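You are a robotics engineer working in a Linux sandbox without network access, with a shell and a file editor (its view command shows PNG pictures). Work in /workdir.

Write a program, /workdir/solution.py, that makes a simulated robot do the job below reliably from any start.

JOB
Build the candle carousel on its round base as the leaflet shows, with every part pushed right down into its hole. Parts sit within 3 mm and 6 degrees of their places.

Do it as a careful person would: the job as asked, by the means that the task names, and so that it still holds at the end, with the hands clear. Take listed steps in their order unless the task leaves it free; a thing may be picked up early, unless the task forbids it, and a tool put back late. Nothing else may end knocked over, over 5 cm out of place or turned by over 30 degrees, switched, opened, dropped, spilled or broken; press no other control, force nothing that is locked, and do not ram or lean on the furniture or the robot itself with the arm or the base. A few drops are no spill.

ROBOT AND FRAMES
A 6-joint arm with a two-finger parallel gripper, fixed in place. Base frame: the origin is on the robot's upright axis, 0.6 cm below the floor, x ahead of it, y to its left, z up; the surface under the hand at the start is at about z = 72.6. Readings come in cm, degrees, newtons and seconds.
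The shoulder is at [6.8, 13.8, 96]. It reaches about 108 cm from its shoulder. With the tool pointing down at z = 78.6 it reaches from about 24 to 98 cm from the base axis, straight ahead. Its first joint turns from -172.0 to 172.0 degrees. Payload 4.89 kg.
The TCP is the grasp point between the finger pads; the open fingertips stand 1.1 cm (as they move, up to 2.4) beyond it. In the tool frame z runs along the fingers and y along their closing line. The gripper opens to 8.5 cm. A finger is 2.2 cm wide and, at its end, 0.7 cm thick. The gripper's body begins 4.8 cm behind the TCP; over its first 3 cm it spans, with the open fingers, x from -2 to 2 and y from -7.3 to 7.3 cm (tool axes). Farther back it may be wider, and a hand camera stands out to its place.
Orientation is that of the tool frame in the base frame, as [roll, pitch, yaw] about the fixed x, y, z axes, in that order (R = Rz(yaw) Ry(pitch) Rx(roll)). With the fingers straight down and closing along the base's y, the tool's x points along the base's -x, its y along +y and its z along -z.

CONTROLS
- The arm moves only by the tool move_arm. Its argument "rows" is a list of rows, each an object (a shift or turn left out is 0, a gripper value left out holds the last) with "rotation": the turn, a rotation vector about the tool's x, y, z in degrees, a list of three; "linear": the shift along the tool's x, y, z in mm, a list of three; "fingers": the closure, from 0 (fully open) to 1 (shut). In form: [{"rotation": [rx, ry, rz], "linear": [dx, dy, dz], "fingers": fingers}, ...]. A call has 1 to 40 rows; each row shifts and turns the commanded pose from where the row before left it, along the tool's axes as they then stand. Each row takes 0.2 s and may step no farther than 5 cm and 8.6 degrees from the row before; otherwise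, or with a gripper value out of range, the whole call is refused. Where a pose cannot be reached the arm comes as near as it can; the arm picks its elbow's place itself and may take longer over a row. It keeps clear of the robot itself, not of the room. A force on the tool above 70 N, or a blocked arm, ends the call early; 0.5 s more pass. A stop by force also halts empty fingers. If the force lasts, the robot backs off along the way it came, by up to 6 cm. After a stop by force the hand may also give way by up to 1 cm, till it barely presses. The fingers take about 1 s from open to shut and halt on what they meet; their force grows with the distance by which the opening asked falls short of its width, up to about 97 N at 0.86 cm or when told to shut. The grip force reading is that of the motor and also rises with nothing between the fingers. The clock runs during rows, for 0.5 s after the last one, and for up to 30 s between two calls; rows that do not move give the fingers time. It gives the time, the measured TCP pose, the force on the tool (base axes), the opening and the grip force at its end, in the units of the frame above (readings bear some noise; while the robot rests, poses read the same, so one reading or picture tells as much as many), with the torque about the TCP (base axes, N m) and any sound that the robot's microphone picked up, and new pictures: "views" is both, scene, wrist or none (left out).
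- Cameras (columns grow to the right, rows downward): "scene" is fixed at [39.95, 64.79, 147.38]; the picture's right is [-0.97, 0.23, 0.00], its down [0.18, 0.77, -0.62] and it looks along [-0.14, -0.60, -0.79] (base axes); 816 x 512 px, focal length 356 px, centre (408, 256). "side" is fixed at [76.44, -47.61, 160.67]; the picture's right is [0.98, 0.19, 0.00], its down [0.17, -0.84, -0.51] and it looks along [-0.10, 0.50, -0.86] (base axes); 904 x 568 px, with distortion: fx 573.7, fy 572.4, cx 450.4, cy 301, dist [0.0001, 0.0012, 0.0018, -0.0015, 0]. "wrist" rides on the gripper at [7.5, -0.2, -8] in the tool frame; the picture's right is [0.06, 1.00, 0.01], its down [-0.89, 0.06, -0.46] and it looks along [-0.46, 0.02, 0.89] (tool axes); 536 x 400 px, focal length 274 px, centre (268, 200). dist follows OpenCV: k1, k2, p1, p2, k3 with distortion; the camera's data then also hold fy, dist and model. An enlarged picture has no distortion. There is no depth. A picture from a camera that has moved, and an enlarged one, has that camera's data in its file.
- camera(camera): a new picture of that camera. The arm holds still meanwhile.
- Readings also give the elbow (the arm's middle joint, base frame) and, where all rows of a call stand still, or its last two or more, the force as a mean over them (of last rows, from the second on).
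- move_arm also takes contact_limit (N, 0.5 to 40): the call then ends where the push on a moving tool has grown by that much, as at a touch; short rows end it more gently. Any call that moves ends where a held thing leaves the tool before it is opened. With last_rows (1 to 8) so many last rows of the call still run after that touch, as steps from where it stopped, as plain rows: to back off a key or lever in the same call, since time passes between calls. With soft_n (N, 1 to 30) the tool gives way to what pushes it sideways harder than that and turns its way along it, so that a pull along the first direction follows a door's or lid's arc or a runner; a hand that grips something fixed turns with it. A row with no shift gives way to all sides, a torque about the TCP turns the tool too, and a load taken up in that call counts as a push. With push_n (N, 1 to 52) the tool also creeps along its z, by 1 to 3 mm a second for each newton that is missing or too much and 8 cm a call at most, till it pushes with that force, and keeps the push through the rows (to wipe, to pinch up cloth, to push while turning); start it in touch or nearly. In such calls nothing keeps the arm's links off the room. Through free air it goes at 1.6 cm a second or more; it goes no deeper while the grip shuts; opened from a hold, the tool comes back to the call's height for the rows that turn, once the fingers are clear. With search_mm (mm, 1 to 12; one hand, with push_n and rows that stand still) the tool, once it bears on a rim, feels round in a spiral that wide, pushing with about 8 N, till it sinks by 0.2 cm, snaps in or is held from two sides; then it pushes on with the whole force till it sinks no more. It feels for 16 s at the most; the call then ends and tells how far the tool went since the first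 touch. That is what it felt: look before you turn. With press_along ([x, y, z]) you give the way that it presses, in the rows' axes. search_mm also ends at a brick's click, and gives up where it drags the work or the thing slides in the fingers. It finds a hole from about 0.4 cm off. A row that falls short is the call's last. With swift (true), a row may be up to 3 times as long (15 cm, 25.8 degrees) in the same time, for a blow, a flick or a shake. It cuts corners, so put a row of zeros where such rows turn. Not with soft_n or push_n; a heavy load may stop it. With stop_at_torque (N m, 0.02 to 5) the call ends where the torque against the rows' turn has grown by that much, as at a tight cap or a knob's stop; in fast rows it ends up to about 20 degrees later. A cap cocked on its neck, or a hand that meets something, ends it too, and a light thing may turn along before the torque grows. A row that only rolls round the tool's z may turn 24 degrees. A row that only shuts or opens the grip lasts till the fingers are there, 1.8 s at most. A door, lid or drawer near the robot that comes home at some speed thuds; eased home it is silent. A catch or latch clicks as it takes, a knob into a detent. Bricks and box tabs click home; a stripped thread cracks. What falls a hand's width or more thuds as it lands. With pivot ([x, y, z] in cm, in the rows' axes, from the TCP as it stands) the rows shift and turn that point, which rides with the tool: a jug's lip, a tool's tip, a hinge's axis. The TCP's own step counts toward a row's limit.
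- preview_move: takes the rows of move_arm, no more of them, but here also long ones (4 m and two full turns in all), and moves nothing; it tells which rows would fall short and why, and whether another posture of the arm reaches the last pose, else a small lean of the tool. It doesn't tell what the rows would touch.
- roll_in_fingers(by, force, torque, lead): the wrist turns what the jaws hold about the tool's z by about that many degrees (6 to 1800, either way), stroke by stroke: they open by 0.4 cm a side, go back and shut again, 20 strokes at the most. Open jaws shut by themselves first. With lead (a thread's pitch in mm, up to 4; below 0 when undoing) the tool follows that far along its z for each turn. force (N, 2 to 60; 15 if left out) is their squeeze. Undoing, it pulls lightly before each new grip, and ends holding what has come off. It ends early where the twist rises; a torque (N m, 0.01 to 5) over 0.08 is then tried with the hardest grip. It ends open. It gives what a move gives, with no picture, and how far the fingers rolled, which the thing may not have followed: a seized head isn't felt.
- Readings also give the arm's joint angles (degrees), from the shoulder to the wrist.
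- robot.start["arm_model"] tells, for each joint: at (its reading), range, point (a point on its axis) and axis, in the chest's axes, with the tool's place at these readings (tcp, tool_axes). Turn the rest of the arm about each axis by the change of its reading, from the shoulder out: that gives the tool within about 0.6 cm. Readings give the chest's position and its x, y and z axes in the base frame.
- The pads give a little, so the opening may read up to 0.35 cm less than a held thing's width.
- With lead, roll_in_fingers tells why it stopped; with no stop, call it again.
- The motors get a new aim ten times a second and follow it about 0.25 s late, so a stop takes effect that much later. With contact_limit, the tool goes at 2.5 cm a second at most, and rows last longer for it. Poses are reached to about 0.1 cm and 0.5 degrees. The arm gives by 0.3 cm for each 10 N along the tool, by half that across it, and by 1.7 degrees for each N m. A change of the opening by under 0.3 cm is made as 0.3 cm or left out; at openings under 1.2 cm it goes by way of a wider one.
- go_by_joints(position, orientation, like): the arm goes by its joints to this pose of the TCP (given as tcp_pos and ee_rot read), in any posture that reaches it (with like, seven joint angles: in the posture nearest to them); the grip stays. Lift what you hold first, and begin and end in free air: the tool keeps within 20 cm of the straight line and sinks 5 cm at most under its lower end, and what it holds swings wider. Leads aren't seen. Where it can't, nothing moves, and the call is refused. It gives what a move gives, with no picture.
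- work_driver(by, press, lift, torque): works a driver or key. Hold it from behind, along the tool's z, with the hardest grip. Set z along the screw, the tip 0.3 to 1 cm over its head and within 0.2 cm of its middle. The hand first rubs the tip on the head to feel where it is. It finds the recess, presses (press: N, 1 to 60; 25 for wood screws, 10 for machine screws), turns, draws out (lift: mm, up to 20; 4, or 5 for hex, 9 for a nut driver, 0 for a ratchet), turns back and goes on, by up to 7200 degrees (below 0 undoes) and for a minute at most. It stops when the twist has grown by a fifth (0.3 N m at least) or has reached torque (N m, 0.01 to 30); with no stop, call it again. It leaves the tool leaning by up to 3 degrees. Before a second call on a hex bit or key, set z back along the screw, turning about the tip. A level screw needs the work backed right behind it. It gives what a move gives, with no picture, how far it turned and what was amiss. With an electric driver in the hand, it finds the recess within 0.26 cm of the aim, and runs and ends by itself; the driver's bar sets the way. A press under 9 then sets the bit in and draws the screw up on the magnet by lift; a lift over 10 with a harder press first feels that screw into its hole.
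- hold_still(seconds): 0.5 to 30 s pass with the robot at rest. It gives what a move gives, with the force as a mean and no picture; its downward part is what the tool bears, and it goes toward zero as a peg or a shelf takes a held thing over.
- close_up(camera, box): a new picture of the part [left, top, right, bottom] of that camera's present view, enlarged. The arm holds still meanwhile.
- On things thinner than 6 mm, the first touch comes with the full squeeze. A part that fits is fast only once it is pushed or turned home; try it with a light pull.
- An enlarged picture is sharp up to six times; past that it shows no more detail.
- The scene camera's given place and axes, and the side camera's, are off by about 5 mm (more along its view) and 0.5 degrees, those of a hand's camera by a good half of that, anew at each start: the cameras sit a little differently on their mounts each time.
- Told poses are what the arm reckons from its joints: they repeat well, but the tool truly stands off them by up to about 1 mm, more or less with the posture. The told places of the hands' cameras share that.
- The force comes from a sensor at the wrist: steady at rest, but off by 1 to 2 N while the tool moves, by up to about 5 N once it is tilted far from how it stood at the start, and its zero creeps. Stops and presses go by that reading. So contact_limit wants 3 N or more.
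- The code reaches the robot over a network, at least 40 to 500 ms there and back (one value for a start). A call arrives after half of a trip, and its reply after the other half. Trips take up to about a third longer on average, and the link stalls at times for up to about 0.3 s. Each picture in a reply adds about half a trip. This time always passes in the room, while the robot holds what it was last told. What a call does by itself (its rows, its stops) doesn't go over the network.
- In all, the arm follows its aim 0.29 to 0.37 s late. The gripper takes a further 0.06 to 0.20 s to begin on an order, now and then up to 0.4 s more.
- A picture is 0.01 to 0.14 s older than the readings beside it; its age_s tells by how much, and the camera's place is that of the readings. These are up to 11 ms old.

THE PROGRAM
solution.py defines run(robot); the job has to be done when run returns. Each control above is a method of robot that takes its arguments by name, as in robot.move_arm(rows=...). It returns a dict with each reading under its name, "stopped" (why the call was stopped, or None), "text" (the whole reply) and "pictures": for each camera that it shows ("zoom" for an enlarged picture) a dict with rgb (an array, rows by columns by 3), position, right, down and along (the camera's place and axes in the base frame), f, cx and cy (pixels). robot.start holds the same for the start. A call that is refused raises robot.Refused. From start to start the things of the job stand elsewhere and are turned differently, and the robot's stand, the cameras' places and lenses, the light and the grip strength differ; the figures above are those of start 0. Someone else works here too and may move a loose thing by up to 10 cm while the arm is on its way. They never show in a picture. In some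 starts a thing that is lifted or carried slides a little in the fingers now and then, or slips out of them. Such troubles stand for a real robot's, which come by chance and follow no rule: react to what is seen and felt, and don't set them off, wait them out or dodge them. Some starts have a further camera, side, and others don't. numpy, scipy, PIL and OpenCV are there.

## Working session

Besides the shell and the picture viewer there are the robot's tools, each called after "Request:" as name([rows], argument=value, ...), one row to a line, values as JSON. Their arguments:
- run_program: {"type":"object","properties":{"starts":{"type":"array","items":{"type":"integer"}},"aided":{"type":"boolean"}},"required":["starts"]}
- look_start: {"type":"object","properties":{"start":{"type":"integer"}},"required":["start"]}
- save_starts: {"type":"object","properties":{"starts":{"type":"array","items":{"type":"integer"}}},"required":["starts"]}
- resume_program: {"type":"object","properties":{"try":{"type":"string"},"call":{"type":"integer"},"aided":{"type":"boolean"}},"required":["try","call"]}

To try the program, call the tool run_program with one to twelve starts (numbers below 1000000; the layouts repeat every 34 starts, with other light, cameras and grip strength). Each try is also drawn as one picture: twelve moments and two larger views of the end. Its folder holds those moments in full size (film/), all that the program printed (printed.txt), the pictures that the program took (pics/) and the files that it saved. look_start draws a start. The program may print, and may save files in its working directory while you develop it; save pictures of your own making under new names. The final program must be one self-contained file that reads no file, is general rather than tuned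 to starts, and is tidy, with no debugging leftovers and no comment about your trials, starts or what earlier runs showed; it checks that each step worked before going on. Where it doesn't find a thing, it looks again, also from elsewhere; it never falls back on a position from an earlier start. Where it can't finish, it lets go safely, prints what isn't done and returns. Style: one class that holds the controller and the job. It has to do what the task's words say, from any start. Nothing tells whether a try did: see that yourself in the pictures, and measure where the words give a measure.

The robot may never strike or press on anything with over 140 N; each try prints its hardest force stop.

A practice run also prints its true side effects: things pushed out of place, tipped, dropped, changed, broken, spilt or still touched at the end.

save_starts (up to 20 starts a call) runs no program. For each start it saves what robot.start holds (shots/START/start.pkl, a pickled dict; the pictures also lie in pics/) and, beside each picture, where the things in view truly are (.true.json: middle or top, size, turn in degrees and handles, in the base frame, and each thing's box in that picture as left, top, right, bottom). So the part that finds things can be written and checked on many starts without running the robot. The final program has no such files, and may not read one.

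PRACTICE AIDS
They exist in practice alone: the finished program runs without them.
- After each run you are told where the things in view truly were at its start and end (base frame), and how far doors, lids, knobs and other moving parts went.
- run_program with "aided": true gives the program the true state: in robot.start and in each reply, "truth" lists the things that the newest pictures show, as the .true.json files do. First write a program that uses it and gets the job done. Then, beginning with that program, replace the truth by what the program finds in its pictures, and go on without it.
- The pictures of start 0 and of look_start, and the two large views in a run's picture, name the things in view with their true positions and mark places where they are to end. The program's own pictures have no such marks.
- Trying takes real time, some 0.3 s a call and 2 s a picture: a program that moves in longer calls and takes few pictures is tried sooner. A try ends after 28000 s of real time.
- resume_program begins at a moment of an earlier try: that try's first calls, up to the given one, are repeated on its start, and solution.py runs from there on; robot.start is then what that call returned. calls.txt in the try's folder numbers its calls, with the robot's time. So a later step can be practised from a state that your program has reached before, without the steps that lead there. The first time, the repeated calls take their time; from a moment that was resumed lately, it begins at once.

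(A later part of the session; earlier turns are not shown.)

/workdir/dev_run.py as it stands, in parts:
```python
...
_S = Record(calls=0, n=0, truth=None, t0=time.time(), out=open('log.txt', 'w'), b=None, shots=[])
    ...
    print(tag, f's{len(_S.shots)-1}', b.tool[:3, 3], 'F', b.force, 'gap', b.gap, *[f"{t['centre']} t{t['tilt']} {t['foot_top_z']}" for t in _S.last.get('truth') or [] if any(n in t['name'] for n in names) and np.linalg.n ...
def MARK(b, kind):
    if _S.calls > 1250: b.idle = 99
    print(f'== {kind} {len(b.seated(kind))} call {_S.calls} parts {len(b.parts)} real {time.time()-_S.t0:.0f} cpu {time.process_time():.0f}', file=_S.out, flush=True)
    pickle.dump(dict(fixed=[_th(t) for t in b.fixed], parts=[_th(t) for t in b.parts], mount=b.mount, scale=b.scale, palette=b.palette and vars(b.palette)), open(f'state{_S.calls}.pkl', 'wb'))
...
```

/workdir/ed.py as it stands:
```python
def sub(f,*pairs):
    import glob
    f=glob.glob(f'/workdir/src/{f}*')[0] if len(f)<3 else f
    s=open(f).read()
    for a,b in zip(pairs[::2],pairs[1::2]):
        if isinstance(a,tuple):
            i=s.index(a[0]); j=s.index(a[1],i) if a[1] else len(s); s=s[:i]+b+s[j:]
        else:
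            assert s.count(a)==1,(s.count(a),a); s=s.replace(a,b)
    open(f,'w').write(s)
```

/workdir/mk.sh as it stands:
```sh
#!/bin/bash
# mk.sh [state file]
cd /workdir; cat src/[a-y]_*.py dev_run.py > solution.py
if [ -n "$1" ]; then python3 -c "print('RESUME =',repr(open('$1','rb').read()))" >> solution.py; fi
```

Request:
resume_program(try="038_start374", call=604, aided=true)

```text
start 374: the program ran to its end; ended at 1154 s after 57 calls; force stops 0; side effects: none; picture: runs/041_start374/film.png
truly, at the start (base frame, cm): carousel turntable middle [87.0, -4.5, 83.5], turned -84.0 degrees; small turned tree middle [57.7, -10.7, 76.4], turned -114.0 degrees; small turned tree middle [51.7, -7.4, 75.5], turned -85.0 degrees; small turned tree middle [59.4, 20.5, 76.4], turned 138.0 degrees; turned pillar middle [87.1, -14.4, 81.5], turned -59.0 degrees; turned pillar middle [92.3, -11.3, 81.5], turned 90.0 degrees; turned pillar middle [89.9, -19.0, 81.5], turned -59.0 degrees; turned pillar middle [95.1, -15.8, 81.5], turned 125.0 degrees; carousel cross middle [72.3, -22.8, 73.9], turned 36.0 degrees; thin candle middle [48.7, 10.1, 77.3], turned 103.0 degrees; thin candle middle [53.2, 12.9, 77.3], turned -16.0 degrees; thin candle middle [64.7, 22.5, 77.3], turned 4.0 degrees; thin candle middle [70.9, 23.7, 77.3], turned 76.0 degrees; vane hub middle [63.9, -10.9, 75.5], turned 132.0 degrees; wooden vane middle [41.1, 14.1, 74.1], turned -75.0 degrees; wooden vane middle [37.0, 27.8, 74.4], turned 154.0 degrees
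truly, at the end (base frame, cm): carousel turntable middle [69.7, 4.6, 84.0], turned -57.0 degrees; small turned tree middle [69.5, 7.7, 78.6], turned -103.0 degrees; small turned tree middle [67.0, 2.9, 78.6], turned -163.0 degrees; small turned tree middle [72.4, 3.1, 78.6], turned -29.0 degrees; turned pillar middle [76.1, 3.0, 81.5], turned -118.0 degrees; turned pillar middle [71.3, 10.9, 81.5], turned 77.0 degrees; turned pillar middle [68.2, -1.9, 81.5], turned -72.0 degrees; turned pillar middle [63.3, 6.1, 81.5], turned 110.0 degrees; carousel cross middle [69.7, 4.6, 88.1], turned 76.0 degrees; thin candle middle [48.7, 10.1, 77.3], turned 103.0 degrees; thin candle middle [53.2, 12.9, 77.3], turned -16.0 degrees; thin candle middle [64.8, 22.5, 77.3], turned 4.0 degrees; thin candle middle [70.9, 23.7, 77.3], turned 76.0 degrees; vane hub middle [64.0, -10.9, 75.5], turned 132.0 degrees; wooden vane middle [41.1, 14.1, 74.1], turned -76.0 degrees; wooden vane middle [37.0, 27.9, 74.4], turned 153.0 degrees
```

```bash
cd /workdir; grep -v 'review kind' runs/041_start374/log.txt | cut -c1-200 | tail -14
```

```text
14 c24 grip slid=True support=[0.16 0.63] move=[-0.62 -0.06 -0.61] turn=[0.10 -0.37 0.18]
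15 c25 ease off=-0.10 force=[0.95 -0.45 2.33]
16 c26 ease off=-0.08 force=[0.55 -0.25 -0.47]
17 c27 ease off=-0.04 force=[0.25 -0.25 -0.57]
18 c32 NOTE move=[0.09 0.01 0.00] turn=[-0.30 0.35 0.40]
19 c33 NOTE top=1.78 down=1.50
20 c40 push off=[0.12 0.04 1.62] force=[-1.96 0.76 28.94]
21 c41 push off=[0.04 -0.07 0.10] force=[-0.84 -0.13 32.99]
22 c42 push off=[0.11 -0.09 0.02] force=[-3.89 -1.53 47.64]
23 c43 push off=[0.10 -0.11 0.02] force=[-4.50 -0.44 51.51]
24 c44 ease off=0.04 force=[2.06 -0.77 11.46]
35 c57 sorted proud=tu-0.01 tr-0.02 tr-0.02 tr0.01 pi0.03 pi0.05 pi0.02 pi0.02 cr0.05 parts=20
== None 9 call 57 parts 20 real 149 cpu 13
TRUTH tu0 tr0 tr0 tr0 pi0 pi0 pi0 pi0 cr0 ca0 ca0 ca0 ca0 hu0 va31 va37
```

```bash
cd /workdir && python3 - <<'E'
from ed import sub
sub('/workdir/dev_run.py','''def MARK(b, kind):
''','''def MARK(b, kind):
    if _S.calls > 1250: b.idle = 99
''')
E
cp -r src /tmp/src_041; ./mk.sh; python3 -c "import ast;ast.parse(open('solution.py').read())"
```

```text
(no output)
```

Request:
run_program(starts=[374,784,4175,5022,5026,5027,5004,5024,5008], aided=true)

```text
start 374: the program ran to its end; ended at 1316 s after 695 calls; force stops 0; side effects: none; picture: runs/042_start374/film.png
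truly, at the start (base frame, cm): carousel turntable middle [87.0, -4.5, 83.5], turned -84.0 degrees; small turned tree middle [57.7, -10.7, 76.4], turned -114.0 degrees; small turned tree middle [51.7, -7.4, 75.5], turned -85.0 degrees; small turned tree middle [59.4, 20.5, 76.4], turned 138.0 degrees; turned pillar middle [87.1, -14.4, 81.5], turned -59.0 degrees; turned pillar middle [92.3, -11.3, 81.5], turned 90.0 degrees; turned pillar middle [89.9, -19.0, 81.5], turned -59.0 degrees; turned pillar middle [95.1, -15.8, 81.5], turned 125.0 degrees; carousel cross middle [72.3, -22.8, 73.9], turned 36.0 degrees; thin candle middle [48.7, 10.1, 77.3], turned 103.0 degrees; thin candle middle [53.2, 12.9, 77.3], turned -16.0 degrees; thin candle middle [64.7, 22.5, 77.3], turned 4.0 degrees; thin candle middle [70.9, 23.7, 77.3], turned 76.0 degrees; vane hub middle [63.9, -10.9, 75.5], turned 132.0 degrees; wooden vane middle [41.1, 14.1, 74.1], turned -75.0 degrees; wooden vane middle [37.0, 27.8, 74.4], turned 154.0 degrees
truly, at the end (base frame, cm): carousel turntable middle [69.7, 4.5, 84.0], turned -59.0 degrees; small turned tree middle [69.6, 7.5, 78.6], turned -103.0 degrees; small turned tree middle [67.0, 2.9, 78.6], turned -164.0 degrees; small turned tree middle [72.3, 3.0, 78.6], turned -28.0 degrees; turned pillar middle [76.0, 2.9, 81.5], turned -108.0 degrees; turned pillar middle [71.2, 10.9, 81.5], turned 74.0 degrees; turned pillar middle [68.1, -1.9, 81.5], turned -175.0 degrees; turned pillar middle [63.2, 6.0, 81.5], turned 117.0 degrees; carousel cross middle [69.7, 4.5, 88.2], turned 76.0 degrees; thin candle middle [77.1, 8.9, 79.1], turned 104.0 degrees; thin candle middle [62.2, -0.1, 79.1], turned -63.0 degrees; thin candle middle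 [74.3, -3.2, 79.1], turned -23.0 degrees; thin candle middle [65.1, 11.9, 79.1], turned -33.0 degrees; vane hub middle [69.7, 4.5, 94.0], turned 117.0 degrees; wooden vane middle [72.5, -0.9, 94.6], turned -63.0 degrees; wooden vane middle [63.6, 4.8, 94.5], turned 177.0 degrees
The carousel is built.

start 784: the program ran to its end; ended at 1656 s after 837 calls; force stops 0; side effects: none; picture: runs/042_start784/film.png
truly, at the start (base frame, cm): carousel turntable middle [78.9, 28.4, 83.2], turned -38.0 degrees; small turned tree middle [32.2, 23.0, 75.0], turned 150.0 degrees; small turned tree middle [45.7, 16.2, 75.9], turned 162.0 degrees; small turned tree middle [52.0, 14.7, 76.2], turned -38.0 degrees; turned pillar middle [82.6, 18.8, 81.1], turned 103.0 degrees; turned pillar middle [86.5, 23.7, 81.1], turned 47.0 degrees; turned pillar middle [87.0, 15.4, 81.1], turned -112.0 degrees; turned pillar middle [90.8, 20.4, 81.1], turned -131.0 degrees; carousel cross middle [72.4, 5.0, 73.3], turned 40.0 degrees; thin candle middle [36.5, 28.5, 76.8], turned 41.0 degrees; thin candle middle [39.8, 32.8, 76.8], turned 28.0 degrees; thin candle middle [51.5, 43.7, 76.8], turned -98.0 degrees; thin candle middle [50.2, 50.0, 76.8], turned 86.0 degrees; vane hub middle [59.7, 9.4, 74.9], turned -100.0 degrees; wooden vane middle [26.9, 34.7, 75.1], turned 142.0 degrees; wooden vane middle [30.5, 39.2, 75.1], turned 142.0 degrees
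truly, at the end (base frame, cm): carousel turntable middle [58.8, 30.8, 83.8], turned -38.0 degrees; small turned tree middle [56.8, 28.2, 78.2], turned -54.0 degrees; small turned tree middle [57.6, 33.7, 78.2], turned -138.0 degrees; small turned tree middle [62.0, 30.4, 78.2], turned 18.0 degrees; turned pillar middle [52.1, 29.9, 81.1], turned 125.0 degrees; turned pillar middle [65.6, 31.6, 81.1], turned 22.0 degrees; turned pillar middle [59.6, 24.0, 81.1], turned 143.0 degrees; turned pillar middle [58.0, 37.5, 81.1], turned -154.0 degrees; carousel cross middle [58.8, 30.8, 88.0], turned 97.0 degrees; thin candle middle [51.6, 36.2, 78.6], turned -142.0 degrees; thin candle middle [53.2, 23.6, 78.7], turned -46.0 degrees; thin candle middle [64.3, 37.9, 78.6], turned -145.0 degrees; thin candle middle [65.8, 25.3, 78.7], turned 37.0 degrees; vane hub middle [58.9, 30.8, 94.1], turned -97.0 degrees; wooden vane middle [58.1, 24.6, 94.8], turned -97.0 degrees; wooden vane middle [63.9, 27.0, 94.6], turned -37.0 degrees
the vane slipped out of the fingers
The carousel is built.

start 4175: the program ran to its end; ended at 1511 s after 704 calls; force stops 0; side effects: none; picture: runs/042_start4175/film.png
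truly, at the start (base frame, cm): carousel turntable middle [80.2, 13.1, 83.8], turned -14.0 degrees; small turned tree middle [51.9, 33.8, 76.5], turned -58.0 degrees; small turned tree middle [53.7, 5.9, 76.5], turned 32.0 degrees; small turned tree middle [44.8, 5.9, 75.6], turned 67.0 degrees; turned pillar middle [81.2, 2.9, 81.8], turned 110.0 degrees; turned pillar middle [86.2, 6.6, 81.8], turned -146.0 degrees; turned pillar middle [84.5, -1.5, 81.8], turned -1.0 degrees; turned pillar middle [89.5, 2.2, 81.8], turned -122.0 degrees; carousel cross middle [66.9, -8.1, 74.0], turned 38.0 degrees; thin candle middle [39.5, 24.7, 77.5], turned 179.0 degrees; thin candle middle [43.9, 27.9, 77.5], turned -11.0 degrees; thin candle middle [56.7, 37.4, 77.5], turned 29.0 degrees; thin candle middle [62.6, 38.2, 77.5], turned -47.0 degrees; vane hub middle [34.2, 23.0, 75.6], turned -75.0 degrees; wooden vane middle [28.7, 29.6, 73.7], turned 91.0 degrees; wooden vane middle [42.9, 39.9, 74.2], turned 52.0 degrees
truly, at the end (base frame, cm): carousel turntable middle [61.5, 20.8, 84.4], turned -50.0 degrees; small turned tree middle [61.0, 24.0, 78.8], turned -118.0 degrees; small turned tree middle [64.5, 19.7, 78.8], turned 58.0 degrees; small turned tree middle [59.0, 18.7, 78.8], turned -120.0 degrees; turned pillar middle [68.3, 19.8, 81.8], turned 79.0 degrees; turned pillar middle [62.5, 27.6, 81.8], turned -145.0 degrees; turned pillar middle [54.8, 21.8, 81.8], turned -12.0 degrees; turned pillar middle [60.5, 14.1, 81.8], turned 106.0 degrees; carousel cross middle [61.5, 20.8, 88.6], turned 82.0 degrees; thin candle middle [66.9, 13.6, 79.3], turned 49.0 degrees; thin candle middle [54.3, 15.4, 79.3], turned -83.0 degrees; thin candle middle [56.2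, 28.0, 79.3], turned 70.0 degrees; thin candle middle [68.7, 26.2, 79.3], turned -128.0 degrees; vane hub middle [61.5, 20.8, 94.7], turned -50.0 degrees; wooden vane middle [55.4, 19.7, 95.3], turned -170.0 degrees; wooden vane middle [65.5, 16.0, 95.3], turned -50.0 degrees
The carousel is built.

start 5022: the program ran to its end; ended at 1274 s after 740 calls; force stops 0; side effects: none; picture: runs/042_start5022/film.png
truly, at the start (base frame, cm): carousel turntable middle [74.3, 35.7, 82.6], turned -18.0 degrees; small turned tree middle [38.9, 23.7, 75.7], turned 79.0 degrees; small turned tree middle [43.8, 24.9, 76.6], turned 29.0 degrees; small turned tree middle [28.6, 31.2, 75.7], turned -74.0 degrees; turned pillar middle [78.5, 27.0, 80.6], turned -105.0 degrees; turned pillar middle [81.8, 32.0, 80.6], turned 67.0 degrees; turned pillar middle [82.9, 24.2, 80.6], turned 7.0 degrees; turned pillar middle [86.1, 29.2, 80.6], turned 29.0 degrees; carousel cross middle [71.1, 13.7, 73.3], turned 28.0 degrees; thin candle middle [34.6, 32.3, 76.6], turned -102.0 degrees; thin candle middle [37.4, 36.7, 76.6], turned 87.0 degrees; thin candle middle [47.3, 47.5, 76.6], turned -101.0 degrees; thin candle middle [48.3, 53.6, 76.6], turned -66.0 degrees; vane hub middle [49.6, 14.1, 74.4], turned 166.0 degrees; wooden vane middle [16.3, 39.8, 74.0], turned -4.0 degrees; wooden vane middle [28.1, 41.9, 74.9], turned 147.0 degrees
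truly, at the end (base frame, cm): carousel turntable middle [55.2, 36.4, 83.1], turned -34.0 degrees; small turned tree middle [58.2, 36.2, 77.9], turned -7.0 degrees; small turned tree middle [53.9, 39.1, 77.9], turned 58.0 degrees; small turned tree middle [53.6, 33.9, 77.9], turned 68.0 degrees; turned pillar middle [49.0, 35.0, 80.6], turned -86.0 degrees; turned pillar middle [53.9, 42.7, 80.6], turned 57.0 degrees; turned pillar middle [56.6, 30.1, 80.6], turned -82.0 degrees; turned pillar middle [61.5, 37.7, 80.6], turned 14.0 degrees; carousel cross middle [55.2, 36.4, 87.0], turned 12.0 degrees; thin candle middle [62.3, 31.8, 78.3], turned 87.0 degrees; thin candle middle [48.1, 41.1, 78.3], turned 120.0 degrees; thin candle middle [59.8, 43.5, 78.3], turned -112.0 degrees; thin candle middle [50.6, 29.3, 78.3], turned 90.0 degrees; vane hub middle [55.2, 36.4, 92.8], turned -154.0 degrees; wooden vane middle [49.9, 33.8, 93.3], turned -154.0 degrees; wooden vane middle [54.8, 30.5, 93.4], turned -94.0 degrees
The carousel is built.

start 5026: the program ran to its end; ended at 1218 s after 649 calls; force stops 0; side effects: none; picture: runs/042_start5026/film.png
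truly, at the start (base frame, cm): carousel turntable middle [69.7, 16.8, 83.3], turned 135.0 degrees; small turned tree middle [33.7, 21.9, 76.6], turned 127.0 degrees; small turned tree middle [27.2, 23.3, 75.7], turned -54.0 degrees; small turned tree middle [42.7, 36.2, 76.6], turned 54.0 degrees; turned pillar middle [75.9, 10.3, 81.8], turned 27.0 degrees; turned pillar middle [80.5, 14.5, 81.8], turned -91.0 degrees; turned pillar middle [79.6, 6.2, 81.8], turned 120.0 degrees; turned pillar middle [84.2, 10.5, 81.8], turned -162.0 degrees; carousel cross middle [64.2, 1.2, 74.1], turned 116.0 degrees; thin candle middle [32.3, 27.5, 77.5], turned -75.0 degrees; thin candle middle [36.3, 31.2, 77.5], turned -160.0 degrees; thin candle middle [48.1, 41.9, 77.5], turned -30.0 degrees; thin candle middle [52.1, 45.6, 77.5], turned 113.0 degrees; vane hub middle [42.9, 8.3, 75.7], turned -67.0 degrees; wooden vane middle [24.0, 35.2, 75.8], turned 132.0 degrees; wooden vane middle [28.2, 39.1, 75.8], turned 132.0 degrees
truly, at the end (base frame, cm): carousel turntable middle [54.5, 26.0, 84.4], turned -169.0 degrees; small turned tree middle [57.4, 25.0, 78.9], turned 124.0 degrees; small turned tree middle [52.1, 23.9, 78.9], turned 101.0 degrees; small turned tree middle [53.8, 29.1, 78.9], turned -20.0 degrees; turned pillar middle [61.3, 25.7, 81.8], turned -41.0 degrees; turned pillar middle [54.8, 32.7, 81.8], turned -84.0 degrees; turned pillar middle [54.2, 19.2, 81.8], turned -26.0 degrees; turned pillar middle [47.7, 26.3, 81.8], turned -143.0 degrees; carousel cross middle [54.5, 26.0, 88.6], turned 177.0 degrees; thin candle middle [48.4, 32.7, 79.3], turned -28.0 degrees; thin candle middle [47.8, 20.0, 79.3], turned -7.0 degrees; thin candle middle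 [61.1, 32.1, 79.3], turned 141.0 degrees; thin candle middle [60.5, 19.4, 79.3], turned 151.0 degrees; vane hub middle [54.4, 26.0, 94.7], turned -51.0 degrees; wooden vane middle [48.2, 25.1, 95.3], turned -171.0 degrees; wooden vane middle [58.3, 21.1, 95.3], turned -51.0 degrees
The carousel is built.

start 5027: the program ran to its end; ended at 1367 s after 808 calls; force stops 0; side effects: none; picture: runs/042_start5027/film.png
truly, at the start (base frame, cm): carousel turntable middle [84.6, 12.9, 82.8], turned -143.0 degrees; small turned tree middle [51.1, 5.0, 73.2], turned -51.0 degrees; small turned tree middle [41.2, 20.1, 74.9], turned -166.0 degrees; small turned tree middle [56.0, 34.1, 75.8], turned -105.0 degrees; turned pillar middle [84.9, 3.0, 80.8], turned -57.0 degrees; turned pillar middle [90.1, 6.3, 80.8], turned -69.0 degrees; turned pillar middle [87.8, -1.5, 80.8], turned 118.0 degrees; turned pillar middle [93.0, 1.8, 80.8], turned -3.0 degrees; carousel cross middle [69.9, -6.5, 73.3], turned -148.0 degrees; thin candle middle [45.7, 26.6, 76.7], turned -19.0 degrees; thin candle middle [50.2, 29.5, 76.7], turned 166.0 degrees; thin candle middle [63.2, 37.9, 76.7], turned -49.0 degrees; thin candle middle [67.7, 40.8, 76.7], turned 176.0 degrees; vane hub middle [58.9, 1.3, 74.8], turned 76.0 degrees; wooden vane middle [30.3, 38.3, 73.3], turned -37.0 degrees; wooden vane middle [43.7, 38.4, 75.0], turned 123.0 degrees
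truly, at the end (base frame, cm): carousel turntable middle [67.0, 21.6, 83.4], turned -176.0 degrees; small turned tree middle [64.3, 19.9, 78.0], turned -178.0 degrees; small turned tree middle [69.7, 20.2, 78.0], turned -177.0 degrees; small turned tree middle [66.7, 24.6, 78.0], turned -90.0 degrees; turned pillar middle [68.3, 28.1, 80.8], turned -42.0 degrees; turned pillar middle [73.4, 20.2, 80.8], turned -127.0 degrees; turned pillar middle [65.5, 15.1, 80.8], turned -50.0 degrees; turned pillar middle [60.5, 23.0, 80.8], turned 6.0 degrees; carousel cross middle [67.0, 21.6, 87.4], turned 168.0 degrees; thin candle middle [71.7, 14.3, 78.4], turned -146.0 degrees; thin candle middle [59.6, 16.9, 78.4], turned -154.0 degrees; thin candle middle [74.2, 26.4, 78.4], turned -70.0 degrees; thin candle middle [62.2, 29.0, 78.4], turned 118.0 degrees; vane hub middle [67.0, 21.6, 93.5], turned 125.0 degrees; wooden vane middle [64.4, 16.1, 94.0], turned -116.0 degrees; wooden vane middle [63.5, 26.6, 94.0], turned 125.0 degrees
the fingers didn't get the cross
The carousel is built.

start 5004: the program ran to its end; ended at 1166 s after 653 calls; force stops 0; side effects: none; picture: runs/042_start5004/film.png
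truly, at the start (base frame, cm): carousel turntable middle [88.9, 1.4, 83.3], turned -70.0 degrees; small turned tree middle [59.5, -7.1, 76.3], turned 170.0 degrees; small turned tree middle [41.6, 19.1, 75.5], turned -38.0 degrees; small turned tree middle [45.1, 13.6, 75.5], turned 130.0 degrees; turned pillar middle [89.0, -8.3, 81.3], turned 151.0 degrees; turned pillar middle [94.1, -5.2, 81.3], turned -73.0 degrees; turned pillar middle [91.5, -15.6, 81.3], turned -160.0 degrees; turned pillar middle [96.8, -9.7, 81.3], turned 17.0 degrees; carousel cross middle [74.4, -17.6, 73.9], turned -8.0 degrees; thin candle middle [51.0, 13.2, 77.2], turned 44.0 degrees; thin candle middle [55.6, 18.5, 77.2], turned 52.0 degrees; thin candle middle [70.0, 24.1, 77.2], turned -78.0 degrees; thin candle middle [73.0, 29.2, 77.2], turned 17.0 degrees; vane hub middle [53.1, -1.7, 75.0], turned 114.0 degrees; wooden vane middle [44.7, 24.5, 75.6], turned 121.0 degrees; wooden vane middle [49.4, 27.4, 75.6], turned 121.0 degrees
truly, at the end (base frame, cm): carousel turntable middle [71.7, 10.2, 83.9], turned -59.0 degrees; small turned tree middle [74.4, 8.7, 78.5], turned -133.0 degrees; small turned tree middle [71.7, 13.2, 78.5], turned -20.0 degrees; small turned tree middle [69.1, 8.7, 78.5], turned -117.0 degrees; turned pillar middle [78.0, 8.7, 81.3], turned -147.0 degrees; turned pillar middle [73.3, 16.6, 81.3], turned -88.0 degrees; turned pillar middle [70.2, 3.9, 81.3], turned -114.0 degrees; turned pillar middle [65.4, 11.8, 81.3], turned 18.0 degrees; carousel cross middle [71.7, 10.3, 87.8], turned -14.0 degrees; thin candle middle [67.2, 17.6, 79.0], turned 86.0 degrees; thin candle middle [76.2, 2.9, 79.0], turned 99.0 degrees; thin candle middle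 [79.0, 14.7, 79.0], turned -152.0 degrees; thin candle middle [64.3, 5.8, 79.0], turned 44.0 degrees; vane hub middle [71.7, 10.2, 93.7], turned -179.0 degrees; wooden vane middle [77.7, 10.3, 94.2], turned 1.0 degrees; wooden vane middle [68.7, 15.4, 94.2], turned 121.0 degrees
The carousel is built.

start 5024: the program ran to its end; ended at 1346 s after 695 calls; force stops 0; side effects: none; picture: runs/042_start5024/film.png
truly, at the start (base frame, cm): carousel turntable middle [87.5, 8.1, 83.0], turned 79.0 degrees; small turned tree middle [48.3, 15.4, 75.9], turned 168.0 degrees; small turned tree middle [52.6, 28.3, 75.9], turned 16.0 degrees; small turned tree middle [52.2, 3.1, 75.1], turned -148.0 degrees; turned pillar middle [87.8, -1.9, 81.0], turned 56.0 degrees; turned pillar middle [92.9, 1.4, 81.0], turned 25.0 degrees; turned pillar middle [90.6, -6.4, 81.0], turned -15.0 degrees; turned pillar middle [95.7, -3.1, 81.0], turned 177.0 degrees; carousel cross middle [73.9, -10.6, 73.5], turned -35.0 degrees; thin candle middle [47.7, 24.1, 76.9], turned -125.0 degrees; thin candle middle [53.4, 24.9, 76.9], turned -44.0 degrees; thin candle middle [65.1, 34.9, 76.9], turned -135.0 degrees; thin candle middle [70.9, 36.0, 76.9], turned -85.0 degrees; vane hub middle [61.4, -0.2, 75.0], turned -140.0 degrees; wooden vane middle [38.7, 27.3, 73.2], turned -56.0 degrees; wooden vane middle [46.9, 33.8, 75.2], turned 122.0 degrees
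truly, at the end (base frame, cm): carousel turntable middle [70.0, 16.9, 83.6], turned 61.0 degrees; small turned tree middle [72.7, 15.4, 78.2], turned 168.0 degrees; small turned tree middle [67.3, 15.2, 78.2], turned 108.0 degrees; small turned tree middle [69.9, 20.0, 78.2], turned -98.0 degrees; turned pillar middle [71.4, 23.3, 81.0], turned 56.0 degrees; turned pillar middle [76.4, 15.4, 81.0], turned -45.0 degrees; turned pillar middle [68.5, 10.4, 81.0], turned 29.0 degrees; turned pillar middle [63.6, 18.3, 81.0], turned -171.0 degrees; carousel cross middle [70.0, 16.9, 87.6], turned -13.0 degrees; thin candle middle [77.3, 21.5, 78.6], turned -21.0 degrees; thin candle middle [65.3, 24.2, 78.6], turned 155.0 degrees; thin candle middle [74.6, 9.5, 78.6], turned -136.0 degrees; thin candle middle [62.5, 12.2, 78.6], turned 165.0 degrees; vane hub middle [70.0, 16.9, 93.6], turned -117.0 degrees; wooden vane middle [73.2, 11.7, 94.1], turned -57.0 degrees; wooden vane middle [76.0, 17.1, 94.1], turned 3.0 degrees
The carousel is built.

start 5008: the program ran to its end; ended at 1577 s after 861 calls; force stops 0; side effects: none; picture: runs/042_start5008/film.png
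truly, at the start (base frame, cm): carousel turntable middle [83.9, 23.1, 81.9], turned -4.0 degrees; small turned tree middle [40.4, 30.6, 75.0], turned 50.0 degrees; small turned tree middle [53.5, 12.3, 74.2], turned -50.0 degrees; small turned tree middle [45.1, 25.6, 75.0], turned 94.0 degrees; turned pillar middle [85.1, 13.5, 80.0], turned 116.0 degrees; turned pillar middle [89.8, 17.2, 80.0], turned -7.0 degrees; turned pillar middle [88.4, 9.5, 80.0], turned 151.0 degrees; turned pillar middle [93.0, 13.2, 80.0], turned 118.0 degrees; carousel cross middle [74.5, 4.7, 72.6], turned 72.0 degrees; thin candle middle [42.8, 33.9, 75.9], turned 163.0 degrees; thin candle middle [46.8, 36.8, 75.9], turned -175.0 degrees; thin candle middle [59.2, 46.5, 75.9], turned 101.0 degrees; thin candle middle [64.9, 48.3, 75.9], turned -128.0 degrees; vane hub middle [60.6, 13.1, 74.1], turned -99.0 degrees; wooden vane middle [37.7, 40.2, 74.3], turned 129.0 degrees; wooden vane middle [37.1, 53.8, 72.0], turned -146.0 degrees
truly, at the end (base frame, cm): carousel turntable middle [66.0, 29.6, 82.4], turned 69.0 degrees; small turned tree middle [63.7, 27.7, 77.2], turned -32.0 degrees; small turned tree middle [65.6, 32.5, 77.2], turned -5.0 degrees; small turned tree middle [68.8, 28.5, 77.2], turned 95.0 degrees; turned pillar middle [65.4, 23.2, 80.0], turned 150.0 degrees; turned pillar middle [66.7, 35.9, 80.0], turned -17.0 degrees; turned pillar middle [72.4, 28.9, 80.0], turned -172.0 degrees; turned pillar middle [59.7, 30.2, 80.0], turned 106.0 degrees; carousel cross middle [66.1, 29.6, 86.3], turned 84.0 degrees; thin candle middle [59.4, 24.1, 77.7], turned 63.0 degrees; thin candle middle [72.7, 34.9, 77.6], turned -61.0 degrees; thin candle middle [71.4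, 23.0, 77.6], turned 92.0 degrees; thin candle middle [60.7, 36.2, 77.6], turned 164.0 degrees; vane hub middle [66.1, 29.6, 92.2], turned -111.0 degrees; wooden vane middle [71.9, 30.6, 92.7], turned 9.0 degrees; wooden vane middle [69.8, 25.0, 92.7], turned -51.0 degrees
the fingers didn't get the vane
the fingers didn't get the vane
The carousel is built.
```

```bash
cd /workdir && ls && wc -l src/*.py && cat mk.sh && cat dev_run.py
```

```text
M0.npy
__pycache__
base.py
cal0.py
d1.py
d2.py
d3.py
d4.py
d5.py
dev_run.py
dev_survey.py
dims.py
dry.py
dv.py
e1.py
ed.py
ev.py
h_0.npy
h_34.npy
lay.py
lg.py
lib0.py
mk.sh
mont.py
pics
q1.py
q10.py
q11.py
q12.py
q13.py
q14.py
q15.py
q16.py
q17.py
q18.py
q19.py
q2.py
q20.py
q21.py
q22.py
q23.py
q24.py
q25.py
q26.py
q27.py
q28.py
q29.py
q3.py
q30.py
q31.py
q32.py
q33.py
q34.py
q35.py
q36.py
q37.py
q38.py
q39.py
q4.py
q40.py
q41.py
q42.py
q43.py
q44.py
q45.py
q46.py
q47.py
q48.py
q49.py
q5.py
q50.py
q51.py
q52.py
q53.py
q6.py
q60.py
q61.py
q62.py
q63.py
q64.py
q65.py
q66.py
q67.py
q7.py
q8.py
q9.py
runs
shots
solution.py
src
start0
t1.py
t2.py
tools_sum.py
tr.py
trays.pkl
v
   277 src/a_geometry.py
    88 src/b_things.py
   160 src/c_arm.py
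   138 src/d_vision.py
   291 src/e_finding.py
   153 src/g_grips.py
   200 src/m_controller.py
   664 src/n_job.py
  1971 total
#!/bin/bash
# mk.sh [state file]
cd /workdir; cat src/[a-y]_*.py dev_run.py > solution.py
if [ -n "$1" ]; then python3 -c "print('RESUME =',repr(open('$1','rb').read()))" >> solution.py; fi


# ---- development harness
import pickle, time, os, traceback
DBG = 0
RESUME = DROP = EXP = None
_S = Record(calls=0, n=0, truth=None, t0=time.time(), out=open('log.txt', 'w'), b=None, shots=[])
np.set_printoptions(suppress=True, linewidth=200, precision=2)
def _fmt(v):
    if isinstance(v, np.ndarray): return '[' + ' '.join('%.2f' % x for x in v.ravel()) + ']'
    return '%.2f' % v if isinstance(v, (float, np.floating)) else str(v)
def _th(t): return dict(kind=t.kind, pose=t.pose, scale=t.shape.scale, seat=t.seat)
def LOG(tag, view=None, things=(), **k):
    _S.n += 1
    print(f'{_S.n} c{_S.calls} {tag}', *[f'{a}={_fmt(v)}' for a, v in k.items()], file=_S.out, flush=True)
    if view is not None:
        pickle.dump(dict(tag=tag, shot=view.shot, things=[_th(t) for t in things], all=[_th(t) for t in _S.b.fixed + _S.b.parts], k=k), open(f'ev{_S.n}.pkl', 'wb'))
def SAY(b, tag, names=(), pts=None):
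    if names: b.picture(pts)
    print(tag, f's{len(_S.shots)-1}', b.tool[:3, 3], 'F', b.force, 'gap', b.gap, *[f"{t['centre']} t{t['tilt']} {t['foot_top_z']}" for t in _S.last.get('truth') or [] if any(n in t['name'] for n in names) and np.linalg.norm(np.array(t['centre']) - b.tool[:3, 3]) < 12])
def MARK(b, kind):
    if _S.calls > 1250: b.idle = 99
    print(f'== {kind} {len(b.seated(kind))} call {_S.calls} parts {len(b.parts)} real {time.time()-_S.t0:.0f} cpu {time.process_time():.0f}', file=_S.out, flush=True)
    pickle.dump(dict(fixed=[_th(t) for t in b.fixed], parts=[_th(t) for t in b.parts], mount=b.mount, scale=b.scale, palette=b.palette and vars(b.palette)), open(f'state{_S.calls}.pkl', 'wb'))
def run(robot):
    _S.rng, _S.dropped = np.random.default_rng(int(abs(np.sum(robot.start['tcp_pos'])) * 100) + int(sum(np.sum(p['rgb']) for p in robot.start['pictures'].values()))), []
    class R:
        def __getattr__(s, n):
            f = getattr(robot, n)
            if n in ('start', 'Refused'): return f
            def g(**k):
                _S.calls += 1
                b = _S.b
                if DROP and n == 'move_arm' and b.held and len(k) == 1 and len(k['rows']) > 14 and 'fingers' not in k['rows'][0] and _S.rng.random() < DROP.get(b.held.kind, 0) / (1 + 3 * _S.dropped.count(b.held.kind)):
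                    cut = _S.rng.integers(2, len(k['rows'])); _S.dropped.append(b.held.kind)
                    r = _S.last = f(rows=k['rows'][:cut][:37] + [{'fingers': closure(b.gap + 1.0)}, STILL, {'fingers': 1.0}])
                    r['stopped'] = 'the held thing left the tool'
                    LOG('NOTE', drop=b.held.kind, at=put(inv(b.tray.pose), np.array(r['tcp_pos'])))
                    return r
                r = f(**k); _S.last = r
                if n == 'preview_move':
                    if 'every row' not in r['text']: LOG('PREVIEW', text=r['text'][:200])
                else:
                    extra = {a: v for a, v in r.items() if 'sound' in a or 'hear' in a}
                    if r.get('stopped') and 'contact_limit' not in k or extra: LOG('NOTE', stopped=r.get('stopped'), **extra)
                return r
            return g
    class B(CarouselBuilder):
        def picture(s, points=None):
            v = super().picture(points); p = dict(list(_S.last['pictures'].values())[0]); v.shot = len(_S.shots); _S.shots.append(0)
            p['rgb'] = cv2.imencode('.png', np.asarray(p['rgb'], np.uint8))[1]
            pickle.dump(dict(pic=p, tool=s.tool, gap=s.gap, mount=s.mount, truth=_S.last.get('truth'), call=_S.calls), open(f'shot{v.shot}.pkl', 'wb'))
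            return v
    b = _S.b = B(R())
    if RESUME:
        D = pickle.loads(RESUME)
        def mk(d):
            t = thing_at(d['kind'], d['pose'], d['scale']); t.seat = d['seat']; return t
        b.fixed, b.parts = [mk(d) for d in D['fixed']], [mk(d) for d in D['parts']]
        b.tray, b.mount, b.scale, b.palette = b.fixed[0], D['mount'], D['scale'], Record(**D['palette'])
        if len(b.fixed) < 4: b.fixed.append(thing_at('base', b.tray.pose, b.scale))
        b.leaflet, b.base = b.fixed[2:]
    try:
        EXP(b) if EXP else b.build()
    except Exception:
        print(traceback.format_exc()[-600:]); print(traceback.format_exc(), file=_S.out, flush=True)
    MARK(b, None)
    if _S.last.get('truth'): print('TRUTH', ' '.join(f"{t['name'].split()[-1][:2]}{t['tilt']}" for t in _S.last['truth']), file=_S.out, flush=True)
```

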